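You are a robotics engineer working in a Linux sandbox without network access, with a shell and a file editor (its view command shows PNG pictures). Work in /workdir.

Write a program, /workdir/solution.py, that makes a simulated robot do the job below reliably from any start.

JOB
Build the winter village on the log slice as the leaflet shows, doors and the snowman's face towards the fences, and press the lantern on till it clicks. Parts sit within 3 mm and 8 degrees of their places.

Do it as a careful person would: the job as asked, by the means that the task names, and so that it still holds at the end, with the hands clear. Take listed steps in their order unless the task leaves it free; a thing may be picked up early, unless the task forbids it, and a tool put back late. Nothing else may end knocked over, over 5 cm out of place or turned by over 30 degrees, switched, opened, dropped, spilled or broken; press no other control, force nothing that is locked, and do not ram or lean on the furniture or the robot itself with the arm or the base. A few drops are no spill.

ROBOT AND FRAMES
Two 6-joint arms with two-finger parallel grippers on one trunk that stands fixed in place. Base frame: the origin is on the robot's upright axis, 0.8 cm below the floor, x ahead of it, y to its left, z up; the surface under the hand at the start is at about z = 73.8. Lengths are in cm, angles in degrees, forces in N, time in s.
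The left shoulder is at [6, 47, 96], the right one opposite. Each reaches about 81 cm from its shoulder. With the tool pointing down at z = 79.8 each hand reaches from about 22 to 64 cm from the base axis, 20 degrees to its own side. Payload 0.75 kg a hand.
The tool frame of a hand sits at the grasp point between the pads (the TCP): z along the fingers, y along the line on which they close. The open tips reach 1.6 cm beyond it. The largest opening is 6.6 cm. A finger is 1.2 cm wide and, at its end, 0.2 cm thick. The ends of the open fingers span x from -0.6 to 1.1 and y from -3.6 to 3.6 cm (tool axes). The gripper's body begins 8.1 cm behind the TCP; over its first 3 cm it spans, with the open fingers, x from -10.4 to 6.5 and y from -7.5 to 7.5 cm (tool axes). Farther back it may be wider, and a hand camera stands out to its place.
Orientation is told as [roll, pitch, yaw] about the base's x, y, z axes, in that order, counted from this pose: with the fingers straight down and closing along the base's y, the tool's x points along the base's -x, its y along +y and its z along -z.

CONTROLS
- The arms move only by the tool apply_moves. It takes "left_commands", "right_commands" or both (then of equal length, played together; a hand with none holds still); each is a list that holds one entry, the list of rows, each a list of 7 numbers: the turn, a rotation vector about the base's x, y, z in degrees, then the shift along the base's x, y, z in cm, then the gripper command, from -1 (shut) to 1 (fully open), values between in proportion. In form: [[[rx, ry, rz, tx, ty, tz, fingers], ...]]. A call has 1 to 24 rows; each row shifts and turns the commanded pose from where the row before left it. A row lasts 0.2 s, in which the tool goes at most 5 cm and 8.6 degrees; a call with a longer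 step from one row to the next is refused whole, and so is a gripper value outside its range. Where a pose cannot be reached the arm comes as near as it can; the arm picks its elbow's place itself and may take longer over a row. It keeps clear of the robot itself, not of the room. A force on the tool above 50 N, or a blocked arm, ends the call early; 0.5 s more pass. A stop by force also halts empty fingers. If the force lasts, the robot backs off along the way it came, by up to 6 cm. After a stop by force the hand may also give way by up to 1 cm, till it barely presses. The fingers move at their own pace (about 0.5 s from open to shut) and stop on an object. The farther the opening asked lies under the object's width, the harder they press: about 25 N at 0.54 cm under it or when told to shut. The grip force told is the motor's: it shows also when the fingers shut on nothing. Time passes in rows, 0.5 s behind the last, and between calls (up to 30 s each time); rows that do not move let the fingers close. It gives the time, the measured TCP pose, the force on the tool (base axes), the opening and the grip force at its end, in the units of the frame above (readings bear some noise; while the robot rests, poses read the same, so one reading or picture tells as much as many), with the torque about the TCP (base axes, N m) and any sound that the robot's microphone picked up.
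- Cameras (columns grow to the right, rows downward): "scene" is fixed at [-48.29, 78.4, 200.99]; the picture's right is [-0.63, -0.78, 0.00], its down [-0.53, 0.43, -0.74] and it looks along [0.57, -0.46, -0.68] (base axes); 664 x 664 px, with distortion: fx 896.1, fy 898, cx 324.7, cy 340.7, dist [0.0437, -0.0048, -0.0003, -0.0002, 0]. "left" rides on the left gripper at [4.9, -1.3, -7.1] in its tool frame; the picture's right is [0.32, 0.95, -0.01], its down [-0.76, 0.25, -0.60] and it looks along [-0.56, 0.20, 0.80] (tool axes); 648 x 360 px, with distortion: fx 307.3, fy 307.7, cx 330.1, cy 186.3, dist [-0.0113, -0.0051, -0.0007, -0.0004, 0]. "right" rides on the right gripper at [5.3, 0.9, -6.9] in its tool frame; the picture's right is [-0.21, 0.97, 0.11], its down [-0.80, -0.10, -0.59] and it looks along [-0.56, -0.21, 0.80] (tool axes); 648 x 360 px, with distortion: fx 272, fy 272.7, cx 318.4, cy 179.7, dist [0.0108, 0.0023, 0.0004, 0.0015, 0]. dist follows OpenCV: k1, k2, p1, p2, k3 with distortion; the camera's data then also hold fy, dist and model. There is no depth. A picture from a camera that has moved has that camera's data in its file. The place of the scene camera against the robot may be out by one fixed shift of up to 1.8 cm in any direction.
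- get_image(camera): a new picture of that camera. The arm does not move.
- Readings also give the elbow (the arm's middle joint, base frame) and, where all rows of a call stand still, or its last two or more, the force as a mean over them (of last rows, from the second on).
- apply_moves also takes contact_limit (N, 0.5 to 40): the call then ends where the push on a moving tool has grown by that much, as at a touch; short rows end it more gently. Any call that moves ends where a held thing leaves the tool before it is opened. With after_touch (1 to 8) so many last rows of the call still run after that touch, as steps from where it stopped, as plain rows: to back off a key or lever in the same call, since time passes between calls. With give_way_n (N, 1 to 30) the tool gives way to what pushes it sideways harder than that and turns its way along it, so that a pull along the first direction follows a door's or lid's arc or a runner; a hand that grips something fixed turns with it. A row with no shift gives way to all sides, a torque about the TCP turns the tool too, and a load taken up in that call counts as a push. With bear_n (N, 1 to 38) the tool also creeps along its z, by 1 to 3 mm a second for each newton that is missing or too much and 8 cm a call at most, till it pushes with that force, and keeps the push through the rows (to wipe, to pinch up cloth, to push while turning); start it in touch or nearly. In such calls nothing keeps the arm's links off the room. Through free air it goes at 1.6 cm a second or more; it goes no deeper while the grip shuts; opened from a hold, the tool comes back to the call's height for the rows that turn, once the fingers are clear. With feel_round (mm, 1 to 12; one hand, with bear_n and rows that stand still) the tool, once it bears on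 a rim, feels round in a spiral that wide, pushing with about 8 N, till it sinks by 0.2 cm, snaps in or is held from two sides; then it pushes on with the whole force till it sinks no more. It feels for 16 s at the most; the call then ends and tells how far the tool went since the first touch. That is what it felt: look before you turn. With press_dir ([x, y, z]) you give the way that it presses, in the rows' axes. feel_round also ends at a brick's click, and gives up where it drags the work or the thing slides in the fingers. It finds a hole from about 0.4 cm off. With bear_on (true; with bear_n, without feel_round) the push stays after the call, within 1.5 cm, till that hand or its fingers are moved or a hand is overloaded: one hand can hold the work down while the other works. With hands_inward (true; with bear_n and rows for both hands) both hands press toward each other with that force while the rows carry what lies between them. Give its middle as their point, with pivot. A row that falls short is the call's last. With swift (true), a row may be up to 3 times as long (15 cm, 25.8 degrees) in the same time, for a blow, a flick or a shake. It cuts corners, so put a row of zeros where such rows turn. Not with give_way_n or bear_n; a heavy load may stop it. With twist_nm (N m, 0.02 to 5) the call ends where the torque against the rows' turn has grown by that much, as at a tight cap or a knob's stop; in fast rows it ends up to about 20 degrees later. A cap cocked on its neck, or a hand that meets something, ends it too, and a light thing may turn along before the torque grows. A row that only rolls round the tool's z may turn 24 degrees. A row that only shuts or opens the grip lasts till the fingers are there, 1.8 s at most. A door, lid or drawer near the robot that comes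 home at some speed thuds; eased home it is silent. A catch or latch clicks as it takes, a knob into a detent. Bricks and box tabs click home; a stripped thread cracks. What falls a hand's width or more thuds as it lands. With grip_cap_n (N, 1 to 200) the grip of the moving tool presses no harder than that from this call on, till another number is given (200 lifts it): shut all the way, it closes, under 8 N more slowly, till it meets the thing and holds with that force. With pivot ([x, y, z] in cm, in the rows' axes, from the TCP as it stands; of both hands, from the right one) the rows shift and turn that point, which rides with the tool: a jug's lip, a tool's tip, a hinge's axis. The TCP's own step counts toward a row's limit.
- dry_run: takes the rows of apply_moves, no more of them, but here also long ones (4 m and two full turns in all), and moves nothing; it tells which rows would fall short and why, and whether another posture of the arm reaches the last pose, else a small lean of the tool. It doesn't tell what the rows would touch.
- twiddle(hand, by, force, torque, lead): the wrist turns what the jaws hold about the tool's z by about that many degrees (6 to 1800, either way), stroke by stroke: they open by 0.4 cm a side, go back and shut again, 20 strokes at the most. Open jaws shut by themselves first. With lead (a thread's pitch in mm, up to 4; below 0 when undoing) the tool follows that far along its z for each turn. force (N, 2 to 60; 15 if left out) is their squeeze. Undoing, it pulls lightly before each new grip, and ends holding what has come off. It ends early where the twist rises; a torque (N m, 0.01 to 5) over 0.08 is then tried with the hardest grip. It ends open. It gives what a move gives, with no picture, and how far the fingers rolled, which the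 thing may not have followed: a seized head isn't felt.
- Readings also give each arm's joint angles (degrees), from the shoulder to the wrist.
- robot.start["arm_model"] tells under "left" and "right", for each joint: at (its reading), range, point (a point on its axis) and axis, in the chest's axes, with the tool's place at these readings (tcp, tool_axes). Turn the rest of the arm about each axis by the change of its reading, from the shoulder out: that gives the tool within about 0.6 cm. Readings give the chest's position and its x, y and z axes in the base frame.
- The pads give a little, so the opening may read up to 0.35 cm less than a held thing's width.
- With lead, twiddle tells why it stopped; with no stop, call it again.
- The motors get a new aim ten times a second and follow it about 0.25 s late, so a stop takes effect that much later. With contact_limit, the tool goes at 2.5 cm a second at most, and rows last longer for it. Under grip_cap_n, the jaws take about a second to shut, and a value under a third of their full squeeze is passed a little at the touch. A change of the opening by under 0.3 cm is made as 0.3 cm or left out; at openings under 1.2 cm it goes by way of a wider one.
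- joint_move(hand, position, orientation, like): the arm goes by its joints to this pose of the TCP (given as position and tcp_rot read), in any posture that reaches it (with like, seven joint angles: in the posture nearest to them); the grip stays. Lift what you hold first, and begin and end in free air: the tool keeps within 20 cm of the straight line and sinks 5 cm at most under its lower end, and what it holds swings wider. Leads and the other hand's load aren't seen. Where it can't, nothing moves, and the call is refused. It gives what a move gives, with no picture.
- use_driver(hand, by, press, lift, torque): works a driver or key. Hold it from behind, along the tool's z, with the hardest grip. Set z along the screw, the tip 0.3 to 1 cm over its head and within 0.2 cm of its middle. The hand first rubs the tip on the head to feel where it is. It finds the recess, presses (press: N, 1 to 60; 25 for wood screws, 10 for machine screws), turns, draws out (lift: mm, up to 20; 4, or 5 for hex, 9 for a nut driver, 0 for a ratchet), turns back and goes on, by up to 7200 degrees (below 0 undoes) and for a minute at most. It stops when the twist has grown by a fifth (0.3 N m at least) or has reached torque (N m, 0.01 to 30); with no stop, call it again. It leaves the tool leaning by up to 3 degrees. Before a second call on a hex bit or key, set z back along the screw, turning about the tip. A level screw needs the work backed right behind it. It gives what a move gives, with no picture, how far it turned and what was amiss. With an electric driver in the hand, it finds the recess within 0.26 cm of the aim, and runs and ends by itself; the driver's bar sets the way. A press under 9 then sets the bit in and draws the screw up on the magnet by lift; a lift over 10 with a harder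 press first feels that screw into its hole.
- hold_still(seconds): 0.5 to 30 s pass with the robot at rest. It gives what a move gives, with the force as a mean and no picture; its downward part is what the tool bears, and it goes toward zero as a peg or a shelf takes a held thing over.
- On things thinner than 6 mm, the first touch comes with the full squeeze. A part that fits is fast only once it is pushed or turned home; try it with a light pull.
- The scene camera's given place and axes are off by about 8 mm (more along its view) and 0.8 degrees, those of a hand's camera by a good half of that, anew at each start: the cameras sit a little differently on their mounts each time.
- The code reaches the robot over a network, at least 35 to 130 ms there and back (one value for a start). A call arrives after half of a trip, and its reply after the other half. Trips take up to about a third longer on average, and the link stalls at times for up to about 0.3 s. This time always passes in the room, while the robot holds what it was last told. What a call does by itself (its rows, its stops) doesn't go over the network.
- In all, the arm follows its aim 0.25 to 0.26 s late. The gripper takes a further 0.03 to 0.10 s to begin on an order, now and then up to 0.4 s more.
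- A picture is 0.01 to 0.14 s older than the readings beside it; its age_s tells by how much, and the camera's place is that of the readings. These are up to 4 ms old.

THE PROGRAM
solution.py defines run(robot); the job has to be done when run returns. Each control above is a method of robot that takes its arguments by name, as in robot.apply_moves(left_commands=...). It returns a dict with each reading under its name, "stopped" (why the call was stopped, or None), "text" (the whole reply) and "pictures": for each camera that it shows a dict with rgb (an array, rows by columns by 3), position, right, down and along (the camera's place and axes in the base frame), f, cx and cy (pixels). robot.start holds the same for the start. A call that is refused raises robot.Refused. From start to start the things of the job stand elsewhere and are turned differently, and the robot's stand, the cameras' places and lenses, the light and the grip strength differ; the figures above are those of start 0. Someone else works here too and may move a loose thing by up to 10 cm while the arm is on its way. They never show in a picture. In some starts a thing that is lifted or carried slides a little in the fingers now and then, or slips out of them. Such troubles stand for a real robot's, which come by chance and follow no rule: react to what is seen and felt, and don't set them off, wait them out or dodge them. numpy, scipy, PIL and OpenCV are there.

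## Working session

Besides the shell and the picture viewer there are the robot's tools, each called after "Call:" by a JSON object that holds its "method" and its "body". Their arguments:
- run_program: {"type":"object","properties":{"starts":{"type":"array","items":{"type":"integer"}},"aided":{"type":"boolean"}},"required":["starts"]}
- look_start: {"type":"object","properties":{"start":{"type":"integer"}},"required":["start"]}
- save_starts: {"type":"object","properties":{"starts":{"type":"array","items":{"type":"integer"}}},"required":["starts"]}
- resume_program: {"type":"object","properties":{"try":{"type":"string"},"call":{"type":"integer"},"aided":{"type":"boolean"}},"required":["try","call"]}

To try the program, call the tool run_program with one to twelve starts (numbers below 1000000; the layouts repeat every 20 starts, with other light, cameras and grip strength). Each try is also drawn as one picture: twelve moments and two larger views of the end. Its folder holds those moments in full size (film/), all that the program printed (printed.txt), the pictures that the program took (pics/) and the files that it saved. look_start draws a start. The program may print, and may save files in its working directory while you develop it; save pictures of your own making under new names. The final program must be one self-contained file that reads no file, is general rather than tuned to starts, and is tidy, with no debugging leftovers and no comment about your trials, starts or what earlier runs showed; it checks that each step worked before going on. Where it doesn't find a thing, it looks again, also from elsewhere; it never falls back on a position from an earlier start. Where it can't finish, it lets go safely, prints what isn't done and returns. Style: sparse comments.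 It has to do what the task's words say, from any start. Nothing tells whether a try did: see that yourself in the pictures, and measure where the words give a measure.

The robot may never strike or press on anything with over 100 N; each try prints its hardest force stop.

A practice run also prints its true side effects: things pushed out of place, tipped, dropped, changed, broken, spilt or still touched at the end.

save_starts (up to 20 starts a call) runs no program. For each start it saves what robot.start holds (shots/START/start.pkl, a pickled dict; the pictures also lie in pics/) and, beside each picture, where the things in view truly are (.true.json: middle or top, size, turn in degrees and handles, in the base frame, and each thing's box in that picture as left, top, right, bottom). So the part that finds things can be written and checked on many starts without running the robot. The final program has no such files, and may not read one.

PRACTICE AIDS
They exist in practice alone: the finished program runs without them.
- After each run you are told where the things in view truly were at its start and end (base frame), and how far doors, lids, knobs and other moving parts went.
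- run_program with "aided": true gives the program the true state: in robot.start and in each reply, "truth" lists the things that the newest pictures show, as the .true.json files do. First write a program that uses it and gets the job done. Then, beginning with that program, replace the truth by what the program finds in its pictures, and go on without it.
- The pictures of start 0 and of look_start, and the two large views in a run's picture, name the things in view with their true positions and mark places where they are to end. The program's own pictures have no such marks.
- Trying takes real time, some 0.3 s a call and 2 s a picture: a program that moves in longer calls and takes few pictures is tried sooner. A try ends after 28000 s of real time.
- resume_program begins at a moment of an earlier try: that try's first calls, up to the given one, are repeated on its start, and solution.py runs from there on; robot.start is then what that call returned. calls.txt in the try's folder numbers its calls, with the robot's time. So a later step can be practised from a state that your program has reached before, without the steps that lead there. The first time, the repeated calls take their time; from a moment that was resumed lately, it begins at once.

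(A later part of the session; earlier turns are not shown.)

Call:
{"method": "run_program", "body": {"starts": [100,101,102,103,104,105,106,107,108,109,110,112]}}

```text
start 100: the program ran to its end; ended at 1202 s after 717 calls; force stops 0; side effects: none; picture: runs/018_start100/film.png
truly, at the start (base frame, cm): log slice middle [45.0, 4.1, 76.2], turned -90.0 degrees; white church middle [52.8, 28.5, 77.6], turned -97.0 degrees; white tower middle [26.9, 35.1, 79.6], turned 19.0 degrees; red cottage middle [61.3, -14.9, 77.3], turned 89.0 degrees; blue church roof middle [45.4, 26.7, 76.5], turned -110.0 degrees; brown cottage roof middle [52.2, -19.9, 76.5], turned 169.0 degrees; blue spire middle [40.5, 36.0, 77.5], turned -153.0 degrees; tall green fir middle [34.6, 34.2, 79.4], turned -120.0 degrees; tall green fir middle [62.6, -25.9, 79.4], turned -157.0 degrees; small teal spruce middle [48.4, 41.0, 78.4], turned 92.0 degrees; small teal spruce middle [55.8, -27.1, 78.4], turned -3.0 degrees; snowman body middle [46.1, -28.8, 77.4], turned -55.0 degrees; snowman head middle [45.1, -22.5, 76.6], turned 110.0 degrees; top hat middle [41.1, -34.2, 75.9], turned -105.0 degrees; lamp post middle [35.8, 26.8, 77.5], turned -38.0 degrees; short picket fence middle [30.8, 21.2, 77.1], turned -75.0 degrees
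truly, at the end (base frame, cm): log slice middle [45.0, 4.1, 76.2], turned -90.0 degrees; white church middle [51.1, 3.7, 79.2], turned -90.0 degrees; white tower middle [51.1, 8.1, 81.2], turned -90.0 degrees; red cottage middle [45.5, -6.4, 78.9], turned -90.0 degrees; blue church roof middle [51.1, 3.7, 82.5], turned 90.0 degrees; brown cottage roof middle [45.5, -6.4, 81.9], turned -90.0 degrees; blue spire middle [51.1, 8.1, 87.5], turned -31.0 degrees; tall green fir middle [49.1, 14.6, 81.0], turned 5.0 degrees; tall green fir middle [52.2, -3.7, 81.0], turned -134.0 degrees; small teal spruce middle [42.1, 16.3, 80.0], turned -12.0 degrees; small teal spruce middle [38.8, -6.1, 80.0], turned 172.0 degrees; snowman body middle [43.2, 0.6, 79.0], turned -85.0 degrees; snowman head middle [42.8, 0.6, 82.1], turned -89.0 degrees; top hat middle [43.2, 0.6, 83.9], turned 15.0 degrees; lamp post middle [43.5, 8.6, 79.9], turned -73.0 degrees; short picket fence middle [36.8, 9.1, 78.7], turned 90.0 degrees

start 101: the program ran to its end; ended at 1454 s after 872 calls; force stops 0; side effects: none; picture: runs/018_start101/film.png
truly, at the start (base frame, cm): log slice middle [46.9, 3.2, 75.1], turned -73.0 degrees; white church middle [57.0, 24.7, 76.5], turned 92.0 degrees; white tower middle [33.9, 33.1, 78.5], turned -171.0 degrees; red cottage middle [57.7, -21.8, 76.2], turned 171.0 degrees; blue church roof middle [47.6, 23.8, 75.4], turned 166.0 degrees; brown cottage roof middle [49.8, -19.5, 75.4], turned -176.0 degrees; blue spire middle [50.3, -32.0, 76.4], turned 59.0 degrees; tall green fir middle [39.9, 34.5, 78.3], turned -14.0 degrees; tall green fir middle [58.6, -30.6, 78.3], turned -104.0 degrees; small teal spruce middle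 [52.1, 35.3, 77.3], turned -117.0 degrees; small teal spruce middle [45.7, 35.1, 77.3], turned 98.0 degrees; snowman body middle [41.7, -33.2, 76.3], turned -174.0 degrees; snowman head middle [43.6, -24.9, 75.5], turned 142.0 degrees; top hat middle [35.9, -33.8, 74.8], turned 27.0 degrees; lamp post middle [27.4, 41.9, 76.0], turned -152.0 degrees; short picket fence middle [34.4, 22.8, 76.0], turned -77.0 degrees
truly, at the end (base frame, cm): log slice middle [48.1, 4.2, 75.1], turned -71.0 degrees; white church middle [54.0, 5.7, 78.1], turned -71.0 degrees; white tower middle [52.6, 9.9, 80.1], turned -71.0 degrees; red cottage middle [52.0, -5.6, 77.8], turned -71.0 degrees; blue church roof middle [54.0, 5.7, 81.4], turned -71.0 degrees; brown cottage roof middle [51.9, -5.7, 80.8], turned -71.0 degrees; blue spire middle [52.6, 9.9, 86.4], turned -28.0 degrees; tall green fir middle [48.5, 15.4, 79.9], turned -12.0 degrees; tall green fir middle [57.5, -0.9, 79.9], turned -129.0 degrees; small teal spruce middle [41.4, 14.7, 78.9], turned -74.0 degrees; small teal spruce middle [45.5, -7.5, 78.9], turned -163.0 degrees; snowman body middle [47.6, 0.3, 77.9], turned 54.0 degrees; snowman head middle [47.2, 0.2, 81.0], turned -71.0 degrees; top hat middle [47.6, 0.3, 82.8], turned 2.0 degrees; lamp post middle [45.3, 7.9, 78.8], turned -27.0 degrees; short picket fence middle [38.8, 6.3, 77.6], turned -71.0 degrees
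Not finished: no hand can bring the fence to its place. Not in place: fence. Lantern clicked: True.

start 102: the program ran to its end; ended at 1138 s after 703 calls; force stops 0; side effects: none; picture: runs/018_start102/film.png
truly, at the start (base frame, cm): log slice middle [44.1, 12.2, 75.2], turned -86.0 degrees; white church middle [58.2, 31.2, 76.6], turned 6.0 degrees; white tower middle [34.9, 41.7, 78.6], turned -20.0 degrees; red cottage middle [54.3, -15.0, 76.3], turned -120.0 degrees; blue church roof middle [48.5, 34.1, 75.5], turned -50.0 degrees; brown cottage roof middle [45.5, -16.1, 75.5], turned 76.0 degrees; blue spire middle [45.7, -25.4, 76.5], turned -5.0 degrees; tall green fir middle [39.3, 44.5, 78.4], turned -158.0 degrees; tall green fir middle [54.8, -23.5, 78.4], turned 104.0 degrees; small teal spruce middle [58.8, 40.4, 77.4], turned -131.0 degrees; small teal spruce middle [48.5, 44.2, 77.4], turned -6.0 degrees; snowman body middle [38.8, -21.2, 76.4], turned -92.0 degrees; snowman head middle [36.6, -15.6, 75.6], turned -55.0 degrees; top hat middle [32.1, -21.3, 74.9], turned 74.0 degrees; lamp post middle [40.8, 34.8, 76.5], turned 46.0 degrees; short picket fence middle [33.0, 33.8, 76.1], turned 150.0 degrees
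truly, at the end (base frame, cm): log slice middle [44.3, 12.5, 75.2], turned -86.0 degrees; white church middle [50.3, 12.5, 78.2], turned -86.0 degrees; white tower middle [50.0, 16.9, 80.2], turned -86.0 degrees; red cottage middle [45.5, 2.0, 77.9], turned -85.0 degrees; blue church roof middle [50.3, 12.4, 81.5], turned -86.0 degrees; brown cottage roof middle [45.5, 2.0, 80.9], turned 95.0 degrees; blue spire middle [50.0, 16.8, 86.5], turned -27.0 degrees; tall green fir middle [47.5, 23.2, 80.0], turned -118.0 degrees; tall green fir middle [52.0, 5.2, 80.0], turned 177.0 degrees; small teal spruce middle [40.4, 24.4, 79.0], turned -36.0 degrees; small teal spruce middle [38.8, 1.9, 79.0], turned 97.0 degrees; snowman body middle [42.7, 8.8, 78.0], turned -86.0 degrees; snowman head middle [42.4, 8.9, 81.1], turned -88.0 degrees; top hat middle [42.8, 8.9, 82.9], turned 159.0 degrees; lamp post middle [42.4, 16.9, 78.9], turned -64.0 degrees; short picket fence middle [35.7, 16.8, 77.7], turned -86.0 degrees

start 103: the program ran to its end; ended at 1186 s after 763 calls; force stops 0; side effects: none; picture: runs/018_start103/film.png
truly, at the start (base frame, cm): log slice middle [40.9, 11.7, 75.6], turned -101.0 degrees; white church middle [50.8, 34.8, 76.9], turned -159.0 degrees; white tower middle [42.0, 44.2, 79.0], turned 53.0 degrees; red cottage middle [55.8, -6.3, 76.6], turned 142.0 degrees; blue church roof middle [40.1, 35.5, 75.9], turned -89.0 degrees; brown cottage roof middle [45.5, -10.3, 75.9], turned -2.0 degrees; blue spire middle [49.3, -18.0, 76.9], turned 93.0 degrees; tall green fir middle [32.5, 42.9, 78.8], turned 177.0 degrees; tall green fir middle [54.2, -19.7, 78.8], turned 159.0 degrees; small teal spruce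 middle [26.6, 43.8, 77.8], turned 63.0 degrees; small teal spruce middle [50.5, 46.3, 77.8], turned -179.0 degrees; snowman body middle [42.3, -20.0, 76.7], turned -157.0 degrees; snowman head middle [38.1, -13.2, 75.9], turned 68.0 degrees; top hat middle [31.1, -22.3, 75.3], turned -128.0 degrees; lamp post middle [33.9, 37.1, 76.9], turned -22.0 degrees; short picket fence middle [28.4, 33.8, 76.5], turned 0.0 degrees
truly, at the end (base frame, cm): log slice middle [41.6, 11.0, 75.6], turned -100.0 degrees; white church middle [47.4, 9.6, 78.5], turned -100.0 degrees; white tower middle [48.2, 13.9, 80.6], turned -100.0 degrees; red cottage middle [40.3, 0.6, 78.2], turned -100.0 degrees; blue church roof middle [47.4, 9.6, 81.9], turned -100.0 degrees; brown cottage roof middle [40.3, 0.6, 81.3], turned -100.0 degrees; blue spire middle [48.2, 13.9, 86.9], turned -113.0 degrees; tall green fir middle [47.4, 20.7, 80.4], turned -10.0 degrees; tall green fir middle [47.3, 2.1, 80.4], turned 166.0 degrees; small teal spruce middle [33.7, 2.1, 79.4], turned -139.0 degrees; small teal spruce middle [40.8, 23.6, 79.4], turned -129.0 degrees; snowman body middle [39.2, 7.9, 78.3], turned 44.0 degrees; snowman head middle [38.8, 8.0, 81.5], turned -102.0 degrees; top hat middle [39.2, 7.9, 83.3], turned 180.0 degrees; lamp post middle [40.9, 15.7, 79.3], turned -137.0 degrees; short picket fence middle [34.4, 17.4, 78.1], turned 80.0 degrees

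start 104: the program ran to its end; ended at 1230 s after 765 calls; force stops 0; side effects: none; picture: runs/018_start104/film.png
truly, at the start (base frame, cm): log slice middle [51.6, 2.9, 76.3], turned -100.0 degrees; white church middle [62.1, 26.0, 77.6], turned -103.0 degrees; white tower middle [37.6, 37.7, 79.7], turned -50.0 degrees; red cottage middle [60.6, -19.4, 77.3], turned 151.0 degrees; blue church roof middle [55.6, 26.4, 76.6], turned 71.0 degrees; brown cottage roof middle [53.2, -19.6, 76.6], turned -106.0 degrees; blue spire middle [54.7, 40.0, 77.6], turned -180.0 degrees; tall green fir middle [45.0, 40.1, 79.4], turned 66.0 degrees; tall green fir middle [60.1, -27.3, 79.4], turned -105.0 degrees; small teal spruce middle [62.5, 37.0, 78.4], turned 31.0 degrees; small teal spruce middle [53.6, -27.5, 78.4], turned -43.0 degrees; snowman body middle [47.0, -29.7, 77.4], turned -177.0 degrees; snowman head middle [47.8, -20.2, 76.6], turned -76.0 degrees; top hat middle [36.6, -29.9, 76.0], turned 78.0 degrees; lamp post middle [46.1, 29.8, 77.6], turned 62.0 degrees; short picket fence middle [36.7, 27.1, 77.2], turned 72.0 degrees
truly, at the end (base frame, cm): log slice middle [49.8, 6.2, 76.3], turned -97.0 degrees; white church middle [55.7, 5.1, 79.2], turned -97.0 degrees; white tower middle [56.3, 9.4, 81.3], turned -98.0 degrees; red cottage middle [49.0, -4.3, 78.9], turned -97.0 degrees; blue church roof middle [55.7, 5.1, 82.6], turned -97.0 degrees; brown cottage roof middle [49.0, -4.2, 82.0], turned -98.0 degrees; blue spire middle [56.3, 9.4, 87.6], turned -103.0 degrees; tall green fir middle [55.1, 16.1, 81.0], turned 71.0 degrees; tall green fir middle [56.0, -2.5, 81.0], turned -73.0 degrees; small teal spruce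 middle [48.4, 18.7, 80.0], turned 25.0 degrees; small teal spruce middle [42.4, -3.1, 80.0], turned 88.0 degrees; snowman body middle [47.6, 3.0, 79.0], turned 94.0 degrees; snowman head middle [47.2, 3.1, 82.1], turned -98.0 degrees; top hat middle [47.6, 3.0, 83.9], turned 26.0 degrees; lamp post middle [48.9, 10.9, 80.0], turned -14.0 degrees; short picket fence middle [42.3, 12.2, 78.8], turned 82.0 degrees

start 105: the program ran to its end; ended at 1222 s after 764 calls; force stops 0; side effects: none; picture: runs/018_start105/film.png
truly, at the start (base frame, cm): log slice middle [49.9, 8.7, 75.9], turned -103.0 degrees; white church middle [62.9, 26.8, 77.3], turned -4.0 degrees; white tower middle [43.3, -26.0, 79.3], turned 15.0 degrees; red cottage middle [55.0, -14.7, 77.0], turned 18.0 degrees; blue church roof middle [53.7, 29.6, 76.2], turned 69.0 degrees; brown cottage roof middle [46.2, -19.3, 76.2], turned -154.0 degrees; blue spire middle [57.3, 39.3, 77.2], turned 48.0 degrees; tall green fir middle [51.3, 39.1, 79.1], turned -101.0 degrees; tall green fir middle [51.5, -29.8, 79.1], turned 101.0 degrees; small teal spruce middle [43.3, 44.2, 78.1], turned 126.0 degrees; small teal spruce middle [68.2, 36.1, 78.1], turned 18.0 degrees; snowman body middle [38.5, -24.1, 77.1], turned 70.0 degrees; snowman head middle [37.2, -18.2, 76.3], turned -117.0 degrees; top hat middle [27.8, -22.5, 75.6], turned -9.0 degrees; lamp post middle [49.2, 32.5, 77.2], turned -139.0 degrees; short picket fence middle [40.8, 30.2, 76.8], turned 81.0 degrees
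truly, at the end (base frame, cm): log slice middle [50.6, 8.1, 75.9], turned -103.0 degrees; white church middle [56.4, 6.4, 78.9], turned -103.0 degrees; white tower middle [57.4, 10.7, 80.9], turned -103.0 degrees; red cottage middle [48.8, -2.2, 78.6], turned -103.0 degrees; blue church roof middle [56.4, 6.4, 82.2], turned -103.0 degrees; brown cottage roof middle [48.8, -2.2, 81.6], turned -102.0 degrees; blue spire middle [57.4, 10.7, 87.2], turned 159.0 degrees; tall green fir middle [56.9, 17.4, 80.7], turned -65.0 degrees; tall green fir middle [55.9, -1.1, 80.7], turned -166.0 degrees; small teal spruce middle [50.4, 20.7, 79.7], turned -165.0 degrees; small teal spruce middle [42.3, -0.5, 79.7], turned -9.0 degrees; snowman body middle [48.1, 5.1, 78.7], turned 59.0 degrees; snowman head middle [47.8, 5.2, 81.8], turned -105.0 degrees; top hat middle [48.1, 5.1, 83.6], turned -128.0 degrees; lamp post middle [50.2, 12.8, 79.6], turned -137.0 degrees; short picket fence middle [43.8, 14.8, 78.4], turned 77.0 degrees

start 106: the program ran to its end; ended at 1445 s after 848 calls; force stops 0; side effects: none; picture: runs/018_start106/film.png
truly, at the start (base frame, cm): log slice middle [45.5, -2.6, 76.2], turned -80.0 degrees; white church middle [60.0, 21.6, 77.5], turned 14.0 degrees; white tower middle [46.1, -33.2, 79.6], turned 174.0 degrees; red cottage middle [56.0, -22.3, 77.2], turned 97.0 degrees; blue church roof middle [50.7, 23.8, 76.5], turned 29.0 degrees; brown cottage roof middle [46.1, -26.1, 76.5], turned 142.0 degrees; blue spire middle [58.6, 32.7, 77.5], turned 0.0 degrees; tall green fir middle [44.5, 30.5, 79.4], turned 110.0 degrees; tall green fir middle [55.6, -37.1, 79.4], turned 26.0 degrees; small teal spruce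 middle [50.9, 34.8, 78.4], turned 174.0 degrees; small teal spruce middle [38.5, 32.3, 78.4], turned -61.0 degrees; snowman body middle [38.8, -33.2, 77.3], turned -139.0 degrees; snowman head middle [39.2, -25.7, 76.5], turned 84.0 degrees; top hat middle [29.7, -32.4, 75.9], turned 24.0 degrees; lamp post middle [43.4, 24.5, 77.5], turned 158.0 degrees; short picket fence middle [37.7, 21.2, 77.1], turned 77.0 degrees
truly, at the end (base frame, cm): log slice middle [45.6, -2.2, 76.2], turned -79.0 degrees; white church middle [51.6, -1.4, 79.1], turned -79.0 degrees; white tower middle [50.8, 2.9, 81.2], turned -78.0 degrees; red cottage middle [48.1, -12.4, 78.8], turned -79.0 degrees; blue church roof middle [51.7, -1.5, 82.5], turned 101.0 degrees; brown cottage roof middle [48.1, -12.4, 81.9], turned 101.0 degrees; blue spire middle [50.8, 2.9, 87.5], turned 21.0 degrees; tall green fir middle [47.6, 8.9, 81.0], turned 122.0 degrees; tall green fir middle [54.2, -8.5, 81.0], turned -158.0 degrees; small teal spruce middle [41.5, -13.3, 80.0], turned -6.0 degrees; small teal spruce middle [40.4, 9.2, 80.0], turned -35.0 degrees; snowman body middle [44.5, -5.9, 78.9], turned 161.0 degrees; snowman head middle [44.2, -6.0, 82.1], turned -79.0 degrees; top hat middle [44.5, -5.9, 83.8], turned -70.0 degrees; lamp post middle [43.3, 2.0, 79.9], turned 81.0 degrees; short picket fence middle [36.6, 1.2, 78.7], turned 101.0 degrees

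start 107: the program ran to its end; ended at 1753 s after 982 calls; force stops 0; side effects: none; picture: runs/018_start107/film.png
truly, at the start (base frame, cm): log slice middle [49.9, 12.6, 75.1], turned -105.0 degrees; white church middle [63.0, 35.2, 76.4], turned 131.0 degrees; white tower middle [63.0, 45.5, 78.5], turned 14.0 degrees; red cottage middle [63.5, -6.0, 76.1], turned 45.0 degrees; blue church roof middle [53.5, 36.9, 75.4], turned 23.0 degrees; brown cottage roof middle [52.7, -10.7, 75.4], turned 9.0 degrees; blue spire middle [37.3, 45.7, 76.4], turned -76.0 degrees; tall green fir middle [47.0, 48.3, 78.2], turned 155.0 degrees; tall green fir middle [61.7, -17.5, 78.2], turned -13.0 degrees; small teal spruce middle [54.4, 48.7, 77.2], turned 165.0 degrees; small teal spruce middle [56.1, -18.3, 77.2], turned -76.0 degrees; snowman body middle [45.6, -20.6, 76.2], turned -44.0 degrees; snowman head middle [45.1, -10.5, 75.4], turned -143.0 degrees; top hat middle [35.8, -19.5, 74.8], turned -81.0 degrees; lamp post middle [46.0, 39.5, 76.4], turned -46.0 degrees; short picket fence middle [38.4, 34.6, 76.0], turned -178.0 degrees
truly, at the end (base frame, cm): log slice middle [46.7, 12.6, 75.1], turned -111.0 degrees; white church middle [52.2, 10.1, 78.0], turned -111.0 degrees; white tower middle [53.8, 14.2, 80.1], turned -111.0 degrees; red cottage middle [43.5, 2.6, 77.7], turned -111.0 degrees; blue church roof middle [52.2, 10.1, 81.4], turned -111.0 degrees; brown cottage roof middle [43.6, 2.6, 80.8], turned 69.0 degrees; blue spire middle [53.8, 14.2, 86.4], turned 113.0 degrees; tall green fir middle [47.1, 48.3, 78.2], turned 155.0 degrees; tall green fir middle [61.7, -17.5, 78.2], turned -13.0 degrees; small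 teal spruce middle [54.4, 48.7, 77.2], turned 165.0 degrees; small teal spruce middle [56.1, -18.3, 77.2], turned -76.0 degrees; snowman body middle [43.8, 9.9, 77.8], turned -116.0 degrees; snowman head middle [43.5, 10.1, 80.9], turned -112.0 degrees; top hat middle [43.9, 10.0, 82.7], turned 177.0 degrees; lamp post middle [46.9, 17.3, 78.8], turned -142.0 degrees; short picket fence middle [40.8, 20.1, 77.6], turned -111.0 degrees
Not finished: no hand can bring the lantern to its place. Not in place: lantern, fir, fir, spruce, spruce. Lantern clicked: False.

start 108: the program ran to its end; ended at 1292 s after 801 calls; force stops 0; side effects: none; picture: runs/018_start108/film.png
truly, at the start (base frame, cm): log slice middle [39.5, -12.5, 74.8], turned -105.0 degrees; white church middle [54.1, 7.8, 76.1], turned -59.0 degrees; white tower middle [57.4, 21.0, 78.2], turned -111.0 degrees; red cottage middle [48.3, -35.0, 75.8], turned 157.0 degrees; blue church roof middle [48.8, 13.8, 75.1], turned -2.0 degrees; brown cottage roof middle [39.6, -34.1, 75.1], turned 102.0 degrees; blue spire middle [34.5, 25.7, 76.1], turned -61.0 degrees; tall green fir middle [42.6, 24.4, 77.9], turned 8.0 degrees; tall green fir middle [43.9, -44.3, 77.9], turned -40.0 degrees; small teal spruce middle [50.3, 22.5, 76.9], turned -84.0 degrees; small teal spruce middle [35.6, -46.8, 76.9], turned 176.0 degrees; snowman body middle [28.5, -41.2, 75.9], turned -107.0 degrees; snowman head middle [29.1, -35.8, 75.1], turned 147.0 degrees; top hat middle [22.4, -39.3, 74.5], turned 42.0 degrees; lamp post middle [41.5, 14.1, 76.1], turned -16.0 degrees; short picket fence middle [33.7, 14.0, 75.7], turned 84.0 degrees
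truly, at the end (base frame, cm): log slice middle [42.3, -11.2, 74.8], turned -108.0 degrees; white church middle [48.0, -13.4, 77.7], turned -108.0 degrees; white tower middle [49.3, -9.3, 79.8], turned -108.0 degrees; red cottage middle [39.6, -21.3, 77.4], turned -108.0 degrees; blue church roof middle [48.0, -13.4, 81.1], turned 72.0 degrees; brown cottage roof middle [39.6, -21.3, 80.5], turned 72.0 degrees; blue spire middle [49.3, -9.3, 86.1], turned -5.0 degrees; tall green fir middle [49.4, -2.4, 79.5], turned 85.0 degrees; tall green fir middle [46.8, -20.9, 79.5], turned 31.0 degrees; small teal spruce middle [43.2, 1.3, 78.5], turned 9.0 degrees; small teal spruce middle [33.3, -19.0, 78.5], turned 85.0 degrees; snowman body middle [39.5, -14.0, 77.5], turned 130.0 degrees; snowman head middle [39.2, -13.9, 80.6], turned -108.0 degrees; top hat middle [39.6, -14.0, 82.4], turned 72.0 degrees; lamp post middle [42.3, -6.5, 78.5], turned -98.0 degrees; short picket fence middle [36.1, -3.9, 77.3], turned 72.0 degrees

start 109: the program ran to its end; ended at 1614 s after 940 calls; force stops 0; side effects: none; picture: runs/018_start109/film.png
truly, at the start (base frame, cm): log slice middle [45.7, 16.0, 75.1], turned -68.0 degrees; white church middle [53.3, 40.3, 76.5], turned -123.0 degrees; white tower middle [27.9, 46.7, 78.5], turned 57.0 degrees; red cottage middle [61.2, -1.0, 76.2], turned -159.0 degrees; blue church roof middle [43.6, 43.8, 75.4], turned -89.0 degrees; brown cottage roof middle [53.3, -4.9, 75.4], turned -6.0 degrees; blue spire middle [49.4, 55.2, 76.4], turned 71.0 degrees; tall green fir middle [35.8, 50.0, 78.3], turned -153.0 degrees; tall green fir middle [63.4, -13.4, 78.3], turned -107.0 degrees; small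 teal spruce middle [58.7, -11.4, 77.3], turned 129.0 degrees; small teal spruce middle [41.1, 51.0, 77.3], turned -11.0 degrees; snowman body middle [47.9, -17.4, 76.3], turned 71.0 degrees; snowman head middle [45.0, -7.4, 75.5], turned -109.0 degrees; top hat middle [40.3, -15.8, 74.8], turned 76.0 degrees; lamp post middle [36.2, 41.3, 76.4], turned 77.0 degrees; short picket fence middle [29.2, 38.4, 76.0], turned -141.0 degrees
truly, at the end (base frame, cm): log slice middle [42.9, 15.7, 75.1], turned -74.0 degrees; white church middle [48.8, 17.1, 78.1], turned -73.0 degrees; white tower middle [47.5, 21.3, 80.1], turned -74.0 degrees; red cottage middle [46.4, 5.8, 77.8], turned -74.0 degrees; blue church roof middle [48.8, 17.1, 81.4], turned 107.0 degrees; brown cottage roof middle [46.4, 5.8, 80.8], turned 107.0 degrees; blue spire middle [47.5, 21.3, 86.4], turned -68.0 degrees; tall green fir middle [43.8, 27.0, 79.9], turned -44.0 degrees; tall green fir middle [52.0, 10.3, 79.9], turned -116.0 degrees; small teal spruce middle [39.9, 4.2, 78.9], turned 151.0 degrees; small teal spruce middle [36.5, 26.6, 78.9], turned 84.0 degrees; snowman body middle [42.2, 11.9, 77.9], turned -179.0 degrees; snowman head middle [41.8, 11.8, 81.0], turned -72.0 degrees; top hat middle [42.2, 11.9, 82.8], turned 5.0 degrees; lamp post middle [40.2, 19.6, 78.8], turned -30.0 degrees; short picket fence middle [33.6, 18.2, 77.6], turned -74.0 degrees

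start 110: the program ran to its end; ended at 1183 s after 735 calls; force stops 0; side effects: none; picture: runs/018_start110/film.png
truly, at the start (base frame, cm): log slice middle [44.1, 8.3, 74.4], turned -70.0 degrees; white church middle [52.8, 32.4, 75.8], turned 128.0 degrees; white tower middle [48.9, -23.5, 77.8], turned -161.0 degrees; red cottage middle [57.6, -9.3, 75.5], turned 108.0 degrees; blue church roof middle [43.7, 32.9, 74.7], turned 38.0 degrees; brown cottage roof middle [49.0, -14.8, 74.7], turned -18.0 degrees; blue spire middle [42.1, 45.4, 75.7], turned -136.0 degrees; tall green fir middle [33.1, 45.7, 77.6], turned -40.0 degrees; tall green fir middle [56.6, -23.0, 77.6], turned -29.0 degrees; small teal spruce middle [27.3, 40.1, 76.6], turned 142.0 degrees; small teal spruce middle [52.2, 43.3, 76.6], turned 92.0 degrees; snowman body middle [40.9, -22.0, 75.6], turned 6.0 degrees; snowman head middle [42.3, -14.3, 74.8], turned -151.0 degrees; top hat middle [32.1, -24.4, 74.1], turned 8.0 degrees; lamp post middle [35.7, 35.0, 75.7], turned 101.0 degrees; short picket fence middle [27.9, 31.9, 75.3], turned 29.0 degrees
truly, at the end (base frame, cm): log slice middle [44.9, 8.1, 74.4], turned -71.0 degrees; white church middle [50.7, 9.7, 77.4], turned -71.0 degrees; white tower middle [49.2, 13.8, 79.4], turned -71.0 degrees; red cottage middle [48.9, -1.7, 77.1], turned -71.0 degrees; blue church roof middle [50.7, 9.7, 80.7], turned 109.0 degrees; brown cottage roof middle [48.9, -1.6, 80.1], turned -71.0 degrees; blue spire middle [49.2, 13.8, 85.7], turned 152.0 degrees; tall green fir middle [45.2, 19.3, 79.2], turned 78.0 degrees; tall green fir middle [54.3, 3.1, 79.2], turned -167.0 degrees; small teal spruce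 middle [42.4, -3.6, 78.2], turned -112.0 degrees; snowman body middle [44.3, 4.2, 77.2], turned -81.0 degrees; snowman head middle [44.0, 4.0, 80.3], turned -71.0 degrees; top hat middle [44.3, 4.2, 82.1], turned -109.0 degrees; lamp post middle [42.0, 11.8, 78.1], turned -17.0 degrees; short picket fence middle [35.5, 10.1, 76.9], turned 109.0 degrees; short picket fence middle [38.1, 2.7, 76.9], turned 109.0 degrees

start 112: the program ran to its end; ended at 1231 s after 750 calls; force stops 0; side effects: none; picture: runs/018_start112/film.png
truly, at the start (base frame, cm): log slice middle [45.0, 4.4, 75.7], turned -86.0 degrees; white church middle [59.2, 23.5, 77.1], turned 105.0 degrees; white tower middle [40.6, -32.0, 79.1], turned -107.0 degrees; red cottage middle [52.1, -18.6, 76.8], turned 3.0 degrees; blue church roof middle [50.0, 25.9, 76.0], turned -134.0 degrees; brown cottage roof middle [43.9, -17.6, 76.0], turned 61.0 degrees; blue spire middle [53.9, 35.3, 77.0], turned -37.0 degrees; tall green fir middle [46.2, 36.4, 78.9], turned 160.0 degrees; tall green fir middle [51.0, -30.1, 78.9], turned -27.0 degrees; small teal spruce middle [36.8, 37.5, 77.9], turned -104.0 degrees; small teal spruce middle [59.5, 38.1, 77.9], turned 74.0 degrees; snowman body middle [33.8, -26.4, 76.9], turned -85.0 degrees; snowman head middle [35.2, -21.1, 76.1], turned -144.0 degrees; top hat middle [23.8, -27.8, 75.4], turned 99.0 degrees; lamp post middle [43.4, 29.7, 77.0], turned 42.0 degrees; short picket fence middle [37.1, 27.9, 76.6], turned -137.0 degrees
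truly, at the end (base frame, cm): log slice middle [45.4, 4.3, 75.7], turned -86.0 degrees; white church middle [51.4, 4.3, 78.7], turned -86.0 degrees; white tower middle [51.1, 8.7, 80.7], turned -86.0 degrees; red cottage middle [46.6, -6.1, 78.4], turned -86.0 degrees; blue church roof middle [51.4, 4.3, 82.0], turned -86.0 degrees; brown cottage roof middle [46.7, -6.1, 81.4], turned -86.0 degrees; blue spire middle [51.1, 8.7, 87.0], turned 78.0 degrees; tall green fir middle [48.6, 15.1, 80.5], turned -85.0 degrees; tall green fir middle [53.1, -3.0, 80.5], turned 158.0 degrees; small teal spruce middle [41.6, 16.3, 79.5], turned 57.0 degrees; small teal spruce middle [39.9, -6.3, 79.5], turned 106.0 degrees; snowman body middle [43.8, 0.7, 78.5], turned 62.0 degrees; snowman head middle [43.5, 0.7, 81.6], turned -86.0 degrees; top hat middle [43.8, 0.7, 83.4], turned -16.0 degrees; lamp post middle [43.6, 8.7, 79.4], turned 25.0 degrees; short picket fence middle [36.9, 8.8, 78.2], turned -86.0 degrees
```

```bash
cd /workdir && python3 dev/summ.py 018; grep -n -E 'fence|PLAN|UNFIN|DROP|SAYS' runs/018_start101/notes.txt | cut -c1-170 | sed 's/  */ /g'
```

```text
100 ['716', '1197', '51'] 305:blurooL0/-15 lost; 544:firL0/5 a2
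101 ['871', '1446', '80'] 119:fenR0/10 a2; 413:bodR0/25 a2; 619:firR1/-30 a2; 698:sprL0/30 a2; 746:insL0/0 lost; 851:fenL0/-5 INF lost; 871:fenL0/-5 INF UNFIN
102 ['702', '1133', '46'] 119:fenR0/20 a2
103 ['762', '1181', '51'] 460:hatR0/20 a3; 542:lanL0/0 a2
104 ['764', '1225', '62'] survey search lantern 4 0.96 ; 360:bodR0/-25 lost; 646:sprR0/5 a5
105 ['763', '1218', '51'] 
106 ['847', '1441', '70'] survey search church 4 2.04 ; 159:cotR0/0 [the held thing left th] DROP lost; 606:sprL0/35 a6 lost
107 ['981', '1744', '159'] survey search tower 4 1.53 ; survey search lantern 4 1.31 ; 496:hatR0/30 a2; 544:lamposL0/5 a2; 588:lanL0/10 a4 lost; 776:lanL0/-5 INF lost; 878:lanL0/-5 INF lost; 981:lanL0/-5 INF UNFIN
108 ['800', '1288', '58'] 121:fenR1/20 a4; 502:hatR0/25 lost
109 ['939', '1610', '135'] survey search spruce 4 1.22 ; survey search fir 4 1.77 ; 348:brorooL1/15 lost; 690:firL0/-25 lost
110 ['734', '1178', '52'] 512:lanL0/10 [the held thing left th]
112 ['749', '1226', '51'] 505:lamposL0/5 a2
16: 93 154 11 seen fence 1.75 [34.95 22.65 73.95]
17: 93 154 11 seen fence 1.70 [ 36.96 -25.23 73.93]
25: 93 154 18 PLAN fence left cost 0.12 grip 0 lean 5.00 
26: 96 172 18 track fence met 0.68 judge 1.74 [ 0.06 0.1 -0.06 0.06 0.46 -0.05]
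27: 98 174 18 track fence met 0.74 judge 1.62 [ 0.15 0.19 -0.09 0.29 -0.04 0.02]
28: 100 176 18 track fence met 0.72 judge 1.32 [ 0.12 0.09 0.1 -0.37 -0.1 0.08]
42: 113 195 19 RESULT fence attempt 0
44: 119 204 19 track fence met 0.68 judge 0.73 [ 0.12 -0.19 0.1 -0.94 0.81 -0.28]
45: 119 204 19 sits fence [0.1 0.27 0.49] tilt 0.33 turned 0.33
46: 119 204 19 PLAN fence right cost 0.61 grip 0 lean 10.00 
47: 122 213 19 track fence met 0.72 judge 1.48 [-0.02 -0. -0.48 0.2 -0.08 0.13]
48: 124 214 20 track fence met 0.75 judge 1.44 [ 0.01 -0.03 0.19 0.24 0.15 -0.37]
49: 126 216 20 track fence met 0.73 judge 1.31 [-0.06 -0.05 -0.13 -0.09 0.02 -0.21]
86: 158 270 21 RESULT fence attempt 2
88: 164 279 21 track fence met 0.76 judge 0.79 [-0.42 0.33 0.3 -0.19 -1.53 0.02]
89: 164 279 21 sits fence [0.25 0.35 0.44] tilt 0.46 turned 0.15
90: 164 279 21 PLAN cottage right cost 3.63 grip 0 lean 20.00 
115: 202 345 23 PLAN church left cost 5.51 grip 0 lean -15.00 
138: 232 396 23 PLAN tower left cost 1.48 grip 0 lean 10.00 
159: 259 436 24 PLAN brown roof right cost 1.08 grip 1 lean 10.00 
183: 287 487 26 PLAN blue roof left cost 9.24 grip 1 lean 0.00 rest
200: 323 544 28 PLAN blue roof left cost 4.16 grip 0 lean -15.00 
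224: 352 597 29 PLAN spire right cost 10.18 grip 0 lean 20.00 rest
241: 386 653 31 PLAN spire left cost 2.64 grip 0 lean 10.00 
266: 413 685 32 PLAN snowman body right cost 3.80 grip 0 lean 25.00 
305: 460 761 34 PLAN snowman head right cost 2.12 grip 0 lean 15.00 
330: 487 799 35 PLAN hat right cost 1.69 grip 0 lean 20.00 
354: 513 832 36 PLAN lamp post left cost 0.19 grip 0 lean 5.00 
383: 550 892 38 PLAN lantern right cost 4.49 grip 0 lean 30.00 
409: 585 944 39 SAYS heard: snap
415: 593 959 40 PLAN fir left cost 0.07 grip 0 lean 5.00 
435: 619 996 42 PLAN fir right cost 21.64 grip 1 lean -30.00 
477: 670 1091 44 PLAN spruce left cost 0.07 grip 0 lean 0.00 
497: 698 1135 46 PLAN spruce left cost 5.70 grip 0 lean 30.00 
536: 746 1212 48 PLAN inspection left cost 0 grip 0 lean 0
538: 750 1219 48 track fence met 0.52 judge 0.47 [-0.02 0.02 0.35 0.02 -0.65 -0.1 ]
539: 761 1239 49 search fence 16 0.36 (array([38.68, 6.07, 76.27]), np.float64(0.9999954021560642))
542: 772 1263 53 search fence 4 0.41 (array([39.35, 6.15, 76.14]), np.float64(0.9999885358475097))
546: 818 1343 58 found fence 0.43 [62.89 35.63 73.43]
547: 829 1362 60 search fence 4 0.51 (array([62.9 , 38.33, 75.34]), np.float64(0.00012617281946066696))
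551: 829 1362 63 found fence 0.41 [39.87 5.01 76.28]
552: 840 1388 65 search fence 4 0.44 (array([39.34, 6.15, 76.15]), np.float64(0.999985376081714))
556: 840 1388 68 found fence 0.33 [63.98 32.75 73.48]
557: 851 1409 70 search fence 4 0.41 (array([63.83, 36.94, 72.88]), np.float64(0.9999958103438554))
561: 851 1409 72 sits fence [-173.8 337.42 -68.92] tilt 72.28 turned 54.86
562: 851 1409 73 PLAN fence left cost inf grip 0 lean -5.00 
563: 861 1429 75 search fence 16 0.38 (array([62.71, 38.72, 75.41]), np.float64(-0.0019218745723024325))
566: 871 1446 77 search fence 4 0.48 (array([62.76, 38.39, 75.36]), np.float64(-0.0005784368485479985))
570: 871 1446 80 PLAN fence left cost inf grip 0 lean -5.00 
571: 871 1446 80 UNFINISHED no hand can bring the fence to its place
```

```bash
cd /workdir && grep -E 'PLAN|UNFIN|DROP|SAYS|RESULT|sits l|dragged|moved' runs/018_start107/notes.txt | cut -c1-170 | sed 's/  */ /g' | tail -32; (OMP_NUM_THREADS=1 python3 dev/replay.py 018_start101 & OMP_NUM_THREADS=1 python3 dev/replay.py 018_start107; wait)
```

```text
 175 347 81 RESULT fence attempt 0
 181 358 83 PLAN cottage right cost 16.50 grip 2 lean 35.00 rest
 223 432 85 PLAN cottage left cost 0.84 grip 0 lean 10.00 
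 252 474 85 RESULT cottage attempt 1
 269 503 86 PLAN church left cost 2.43 grip 0 lean 0.00 
 289 537 87 RESULT church attempt 0
 295 549 87 PLAN tower left cost 1.28 grip 0 lean 5.00 
 315 581 88 RESULT tower attempt 0
 332 612 89 PLAN brown roof right cost 4.49 grip 0 lean 15.00 
 353 648 89 RESULT brown roof attempt 0
 359 657 90 PLAN blue roof left cost 1.53 grip 0 lean -5.00 
 383 703 91 RESULT blue roof attempt 0
 389 716 91 PLAN spire left cost 2.12 grip 0 lean 5.00 
 410 744 92 RESULT spire attempt 0
 416 755 92 PLAN snowman body right cost 8.27 grip 0 lean 0.00 rest
 441 792 93 PLAN snowman body left cost 3.16 grip 0 lean 20.00 
 463 826 94 RESULT snowman body attempt 0
 469 836 94 PLAN snowman head left cost 8.35 grip 0 lean 35.00 
 490 861 95 RESULT snowman head attempt 0
 496 871 95 PLAN hat right cost 4.32 grip 0 lean 30.00 
 537 926 97 RESULT hat attempt 2
 544 942 97 PLAN lamp post left cost 0.08 grip 0 lean 5.00 
 582 996 99 RESULT lamp post attempt 2
 588 1008 99 sits lamp post [ 0.1 0.4 -0.59] tilt 0.15 turned 0.52
 588 1008 99 PLAN lantern left cost 2.37 grip 0 lean 10.00 
 656 1095 101 RESULT lantern attempt 4
 765 1308 119 sits lantern [-60.83 56.7 -64.29] tilt 82.82 turned 0.32
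 776 1331 120 sits lamp post [ 0.03 0.13 -0.76] tilt 0.24 turned 1.48
 776 1331 122 PLAN lantern left cost inf grip 0 lean -5.00 
 878 1534 140 PLAN lantern left cost inf grip 0 lean -5.00 
 981 1744 159 PLAN lantern left cost inf grip 0 lean -5.00 
 981 1744 159 UNFINISHED no hand can bring the lantern to its place
Not finished: no hand can bring the fence to its place. Not in place: fence. Lantern clicked: True.
018_start101 872
Not finished: no hand can bring the lantern to its place. Not in place: lantern, fir, fir, spruce, spruce. Lantern clicked: False.
018_start107 982
```

```bash
cd /workdir && dev/nt 018_start101 746 872 | cut -c1-150; echo; dev/nt 018_start107 588 780 | cut -c1-170
```

```text
 746 track spruce met 0.68 judge 1.42 [-0.27 -0.49 0.4 -0.98 -0.46 0.2 ]
 746 sits spruce [0.32 0.03 0.83] tilt 2.39 turned 0.25
 746 PLAN inspection left cost 0 grip 0 lean 0
 750 track fence met 0.52 judge 0.47 [-0.02 0.02 0.35 0.02 -0.65 -0.1 ]
 761 search fence 16 0.36 (array([38.68, 6.07, 76.27]), np.float64(0.9999954021560642))
 761 refit 0.37 0.42 [ 6.28 -10.68 0.73 7.52 3.07 -5.85] 0.32
 761 refit 0.49 0.48 [-0.08 -0.76 -0.05 0.29 -0.05 0.07] 0.48
 772 search fence 4 0.41 (array([39.35, 6.15, 76.14]), np.float64(0.9999885358475097))
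 772 refit 0.37 0.49 [ 0.43 -0.43 -0.01 0.58 0.29 -5.84] 0.46
 772 refit 0.49 0.50 [-0.15 -0.31 -0.08 0.12 -0.04 0.03] 0.47
 772 sure 0.87
 818 found fence 0.43 [62.89 35.63 73.43]
 829 search fence 4 0.51 (array([62.9 , 38.33, 75.34]), np.float64(0.00012617281946066696))
 829 refit 0.41 0.48 [ 24.19 19.12 -170.76 8.58 -29.36 -17.75] 0.54
 829 refit 0.33 0.54 [-62.43 22.1 -81.47 14.38 25.45 -23.85] 1.11
 829 sure 1.25
 829 found fence 0.41 [39.87 5.01 76.28]
 840 search fence 4 0.44 (array([39.34, 6.15, 76.15]), np.float64(0.999985376081714))
 840 refit 0.39 0.48 [ 0.26 -0.43 0.11 0.47 0.25 -5.81] 0.45
 840 refit 0.25 0.41 [ 64.12 12.65 5.14 -14.39 26.85 6.36] 0.39
 840 sure 0.83
 840 found fence 0.33 [63.98 32.75 73.48]
 851 search fence 4 0.41 (array([63.83, 36.94, 72.88]), np.float64(0.9999958103438554))
 851 refit 0.41 0.52 [-22.43 -29.28 -6.29 4.49 -5.11 -16.33] 0.73
 851 refit 0.41 0.65 [-69.52 12.04 -93.68 16.09 25.87 -35.13] 0.85
 851 sure 1.46
 851 sits fence [-173.8 337.42 -68.92] tilt 72.28 turned 54.86
 851 PLAN fence left cost inf grip 0 lean -5.00 
 861 search fence 16 0.38 (array([62.71, 38.72, 75.41]), np.float64(-0.0019218745723024325))
 861 refit 0.41 0.53 [-123.4 -46.64 -28.3 16.47 -32.56 -33.63] 0.81
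 861 refit 0.66 0.65 [23.3 4.5 11.29 -5.47 3.77 11.85] 0.64
 871 search fence 4 0.48 (array([62.76, 38.39, 75.36]), np.float64(-0.0005784368485479985))
 871 refit 0.42 0.62 [-114.05 -44.88 -27.71 15.52 -27.83 -33.63] 0.92
 871 refit 0.66 0.70 [12.4 9.33 6.69 -2.93 -6.85 2.15] 0.73
 871 sure 1.43
 871 PLAN fence left cost inf grip 0 lean -5.00 
 871 UNFINISHED no hand can bring the fence to its place

 588 track lamp post met 0.84 judge 1.38 [ 0.29 0.23 -0.31 -1.54 0.02 0.42]
 588 sits lamp post [ 0.1 0.4 -0.59] tilt 0.15 turned 0.52
 588 PLAN lantern left cost 2.37 grip 0 lean 10.00 
 590 track lantern met 0.66 judge 1.02 [-0.27 -0.07 0.21 0.13 -1.21 -0.23]
 592 track lantern met 0.61 judge 1.05 [-0.44 -0.11 -0.08 -0.07 -0.06 -0.56]
 594 track lantern met 0.58 judge 0.73 [-0.52 -0.09 0.01 0.14 -0.86 -0.8 ]
 596 gripped 1.47 miss [-0.53 -0.97 2.42]
 599 hold met 0.70 slid 0.63 w 1.47 [ 0.69 -0.1 -0.19 -0.23 0.1 0.28] [-0.28 -0.94 0.12 -1.38 0.49 1.98]
 601 hold met 0.72 slid 0.70 w 1.47 [ 0.16 0.71 -0.01 0.21 0.37 0.19] [-0.44 0.26 0.13 -0.18 0.16 0.42]
 601 track lamp post met 0.77 judge 0.98 [-0. 0.03 -0. 0.2 0.12 -0.1 ]
 603 hold met 0.68 slid 0.69 w 1.47 [0.15 0.52 0.01 0.14 0.31 0.17] [ 0.38 -0.18 -0.07 -0.5 -0.11 0.74]
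 603 track lamp post met 0.81 judge 1.16 [ 0.06 0.09 0.01 0.14 0.26 -0.24]
 605 hold met 0.54 slid 0.64 w 1.47 [ 0.25 -0.99 -0.08 -0.5 0.21 0.22] [-0.33 -0.53 0.09 -1.26 0.35 2.02]
 605 SLID
 605 track lamp post met 0.79 judge 1.38 [ 0.05 -0.12 0.01 -0.08 -0.03 -0.07]
 606 at mouth [ 1.74 -1.47 3.35] [1.07 0.6 3.42] way [-0.25 0.97] [-0.1 0.03 -0.37]
 607 pecked [-0.65 1.12 -0.61] [ 3.8 -3.3 4.7]
 608 pecked [-0.62 1.39 -3.79] [ 3.8 -3. 5. ]
 609 down [0.28 2.42 3.55] [-0.2 0. 8.2]
 610 wiggled [ 0.45 5.25 -4.15] [ 13.8 -10.6 2. ]
 611 hold met 0.83 slid 0.81 w 1.47 [-0.05 0.11 0.06 0. 0.02 0.08] [-0.2 0.05 0.15 -0.01 0.06 0.05]
 613 hold met 0.85 slid 0.83 w 1.47 [-0.09 -0.12 0.03 -0.06 0.06 0.03] [-0.01 0.07 0.01 -0.04 0.02 0.09]
 613 track lamp post met 0.80 judge 0.99 [ 0.01 -0.04 0. 0.04 0.07 -0.06]
 615 hold met 0.83 slid 0.80 w 1.47 [-0.11 -0.09 0.03 -0.04 0.06 0.05] [-0.09 0. -0. -0.02 0.05 0.02]
 615 track lamp post met 0.75 judge 1.26 [-0.03 -0.02 0.02 0.09 -0.06 -0.06]
 617 hold met 0.82 slid 0.80 w 1.47 [-0.13 0.03 0.04 -0.01 0.06 0.05] [-0.14 0.03 0.02 0. 0.02 0. ]
 617 track lamp post met 0.75 judge 1.12 [-0.02 -0.03 0.02 0.06 0.18 -0.02]
 618 at mouth [-0.91 0.97 5.01] [0.18 0.15 3.35] way [0.97 0.25] [-0.16 -0.15 -0.2 ]
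 619 pecked [ 1.04 0.31 -1.06] [ 3.4 -3. 4.2]
 620 pecked [ 0.11 -0.34 -4.31] [-2.8 0.6 5.3]
 621 down [1.51 2.26 3.21] [11.7 -7.7 14.1]
 622 wiggled [ 2.17 4.58 -3.88] [ 14.3 -10.9 2.3]
 623 hold met 0.81 slid 0.83 w 1.47 [-0.15 -0.03 0.05 -0.02 0.04 0.06] [-0.17 0.02 -0. 0.02 0.04 -0.05]
 625 hold met 0.84 slid 0.82 w 1.47 [-0.09 -0.1 0.05 -0.07 0.06 0.05] [-0.23 -0.02 0.05 -0.05 0.07 0.08]
 625 track lamp post met 0.80 judge 0.58 [-0.08 -0.05 0. -0.27 -0.03 0. ]
 627 hold met 0.85 slid 0.82 w 1.47 [-0.18 -0.07 0.07 -0.05 0.08 0.07] [-0.17 -0.02 0.06 -0.12 0.05 0.19]
 627 track lamp post met 0.80 judge 1.00 [-0.08 -0. -0.02 0.05 -0.04 -0.03]
 629 hold met 0.84 slid 0.79 w 1.47 [-0.17 0.01 0.06 -0.02 0.08 0.06] [-0.27 0.06 0.07 -0.01 0.06 0.03]
 629 track lamp post met 0.76 judge 0.90 [ 0.04 0.03 -0.01 0.02 0.08 -0.01]
 629 at mouth [-0.05 0.62 4.6 ] [-0.05 0.62 4.6 ] way [-0.97 -0.25] [-0.04 -0.1 -0.27]
 630 pecked [ 0.62 -0.39 -0.35] [ 3.5 -2.7 3.4]
 631 pecked [ 0.44 -0.56 -4.16] [-9.4 6.6 5.1]
 632 down [1.01 1. 3.46] [-5.2 4.2 9.3]
 633 wiggled [ 1.33 3.47 -3.92] [13.7 -9.9 2.2]
 634 hold met 0.81 slid 0.83 w 1.47 [-0.16 -0.04 0.07 -0.03 0.06 0.06] [-0.31 0.02 0.05 0.01 0.05 0. ]
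 636 hold met 0.78 slid 0.79 w 1.47 [-0.16 -0.05 0.07 -0.06 0.07 0.03] [-0.17 -0.01 0.07 -0.06 0.03 0.1 ]
 636 track lamp post met 0.76 judge 0.72 [ 0.03 -0.03 -0. -0.08 -0.15 -0.02]
 638 hold met 0.83 slid 0.82 w 1.47 [-0.16 -0.08 0.05 -0.04 0.08 0.05] [-0.17 -0.02 0.05 -0.01 0.03 -0. ]
 638 track lamp post met 0.77 judge 0.74 [-0.02 -0.01 -0.02 -0.09 -0.05 -0.04]
 640 hold met 0.83 slid 0.84 w 1.47 [-0.14 0.02 0.06 -0.02 0.08 0.05] [-0.16 0. 0.09 0.03 0.04 -0.06]
 640 track lamp post met 0.75 judge 1.02 [ 0.05 -0.03 -0.02 -0.15 -0.04 0.05]
 640 at mouth [0.25 0.32 5.11] [0.25 0.32 5.11] way [ 0.25 -0.97] [ 0.25 0.21 -0.1 ]
 641 pecked [ 1.25 0.74 -1.74] [ 5.2 -3.2 3.8]
 642 pecked [ 0.73 0.35 -4.24] [-12.4 8.5 2.2]
 643 down [1.15 3.2 3.37] [ 5.1 -3.3 12.1]
 644 wiggled [ 1.06 4.7 -3.82] [ 14.7 -10.7 2.3]
 645 hold met 0.80 slid 0.79 w 1.47 [-0.15 -0. 0.08 -0.02 0.04 0.04] [-0.28 0.06 0.07 0.04 0.05 -0.05]
 647 hold met 0.86 slid 0.84 w 1.47 [-0.15 -0.19 0.04 -0.08 0.06 0.03] [-0.16 -0.02 0.06 -0.01 0.04 -0. ]
 647 track lamp post met 0.75 judge 1.02 [-0.02 0.03 -0. 0.09 0.05 -0.08]
 649 hold met 0.85 slid 0.86 w 1.47 [-0.14 -0.16 0.05 -0.07 0.05 0.03] [-0.15 -0.07 0.05 -0.01 0.04 -0.02]
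 649 track lamp post met 0.79 judge 1.10 [-0.02 0.05 0.02 0.09 0.13 -0.11]
 651 hold met 0.83 slid 0.83 w 1.47 [-0.16 0.04 0.07 -0.01 0.09 0.05] [-0.28 -0.02 0.07 -0.01 0.07 -0.01]
 651 track lamp post met 0.77 judge 1.13 [ 0.09 -0.09 0.02 -0.45 -0.17 0.08]
 651 at mouth [ 0.07 -0.11 4.53] [ 0.07 -0.11 4.53] way [-0.25 0.97] [-0.09 -0.35 -0.11]
 652 pecked [-1.51 0.78 -0.76] [-10.7 6.6 1. ]
 653 pecked [-0.22 0.74 -2.26] [-4. 3.6 1.2]
 654 down [0.77 2.57 3.46] [-3.4 2.4 8.6]
 655 wiggled [ 0.22 3.66 -4.13] [ 14. -10.4 2.9]
 656 hold met 0.81 slid 0.81 w 1.47 [-0.16 -0.05 0.05 -0.03 0.06 0.05] [-0.24 0.03 0.04 -0.01 0.05 0.02]
 656 RESULT lantern attempt 4
 662 track lantern met 0.33 judge 0.00 [ 0.21 -0.07 0.1 -1.46 0.88 1.21]
 673 search lantern 16 0.60 (array([53.83, 22.12, 76.81]), np.float64(0.06595936167642845))
 673 refit 0.46 0.62 [ -58.18 -18.36 -159.07 3.7 -13.93 -9.78] 0.16
 673 refit 0.26 0.33 [ 15.03 38.43 -2.8 -11.55 5.14 -24.25] 0.00
 684 search lantern 4 0.44 (array([55.34, 20.33, 76.96]), np.float64(0.06676313216456516))
 684 refit 0.43 0.50 [ 17.57 9.21 -4.93 -4.85 -3.28 -10.57] 0.43
 684 refit 0.52 0.56 [-1.48 -6. 39.69 0.69 5.22 -1.01] 0.25
 684 sure 0.86
 731 found lantern 0.66 [55.19 22.45 78.15]
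 742 search lantern 4 0.44 (array([55.26, 20.37, 76.96]), np.float64(0.0664731046236461))
 742 refit 0.39 0.54 [ -7.21 12.14 0.07 2.81 -1.74 -10.02] 0.41
 742 refit 0.32 0.49 [ 36.11 -10.95 -23.81 -3.96 -14.59 -14.15] 0.68
 742 sure 0.98
 742 found lantern 0.26 [ 68.12 -33.35 74.47]
 754 search lantern 4 0.24 (array([ 68.93, -36.74, 73.39]), np.float64(0.06667314230060323))
 754 refit 0.27 0.39 [-89.03 -40.05 47.42 0.71 -29.86 -15.08] 0.13
 754 refit 0.30 0.38 [ 29.59 -121.66 -6.09 8.44 -19.45 -15.78] 0.14
 754 sure 0.44
 754 found lantern 0.23 [ 59.13 -23.97 74.52]
 765 search lantern 4 0.30 (array([ 61. , -24.29, 73.53]), np.float64(0.06702003142929223))
 765 refit 0.31 0.47 [-13.4 -84.74 -53.19 44.18 5.82 -17. ] 0.32
 765 refit 0.31 0.32 [-130.77 62.79 16.17 -2.09 -5.09 -24.07] 0.17
 765 sure 0.73
 765 sits lantern [-60.83 56.7 -64.29] tilt 82.82 turned 0.32
 776 track lamp post met 0.83 judge 1.27 [-0.04 0.32 1.97 0.05 -0.13 0.53]
 776 sits lamp post [ 0.03 0.13 -0.76] tilt 0.24 turned 1.48
 776 PLAN lantern left cost inf grip 0 lean -5.00 
```

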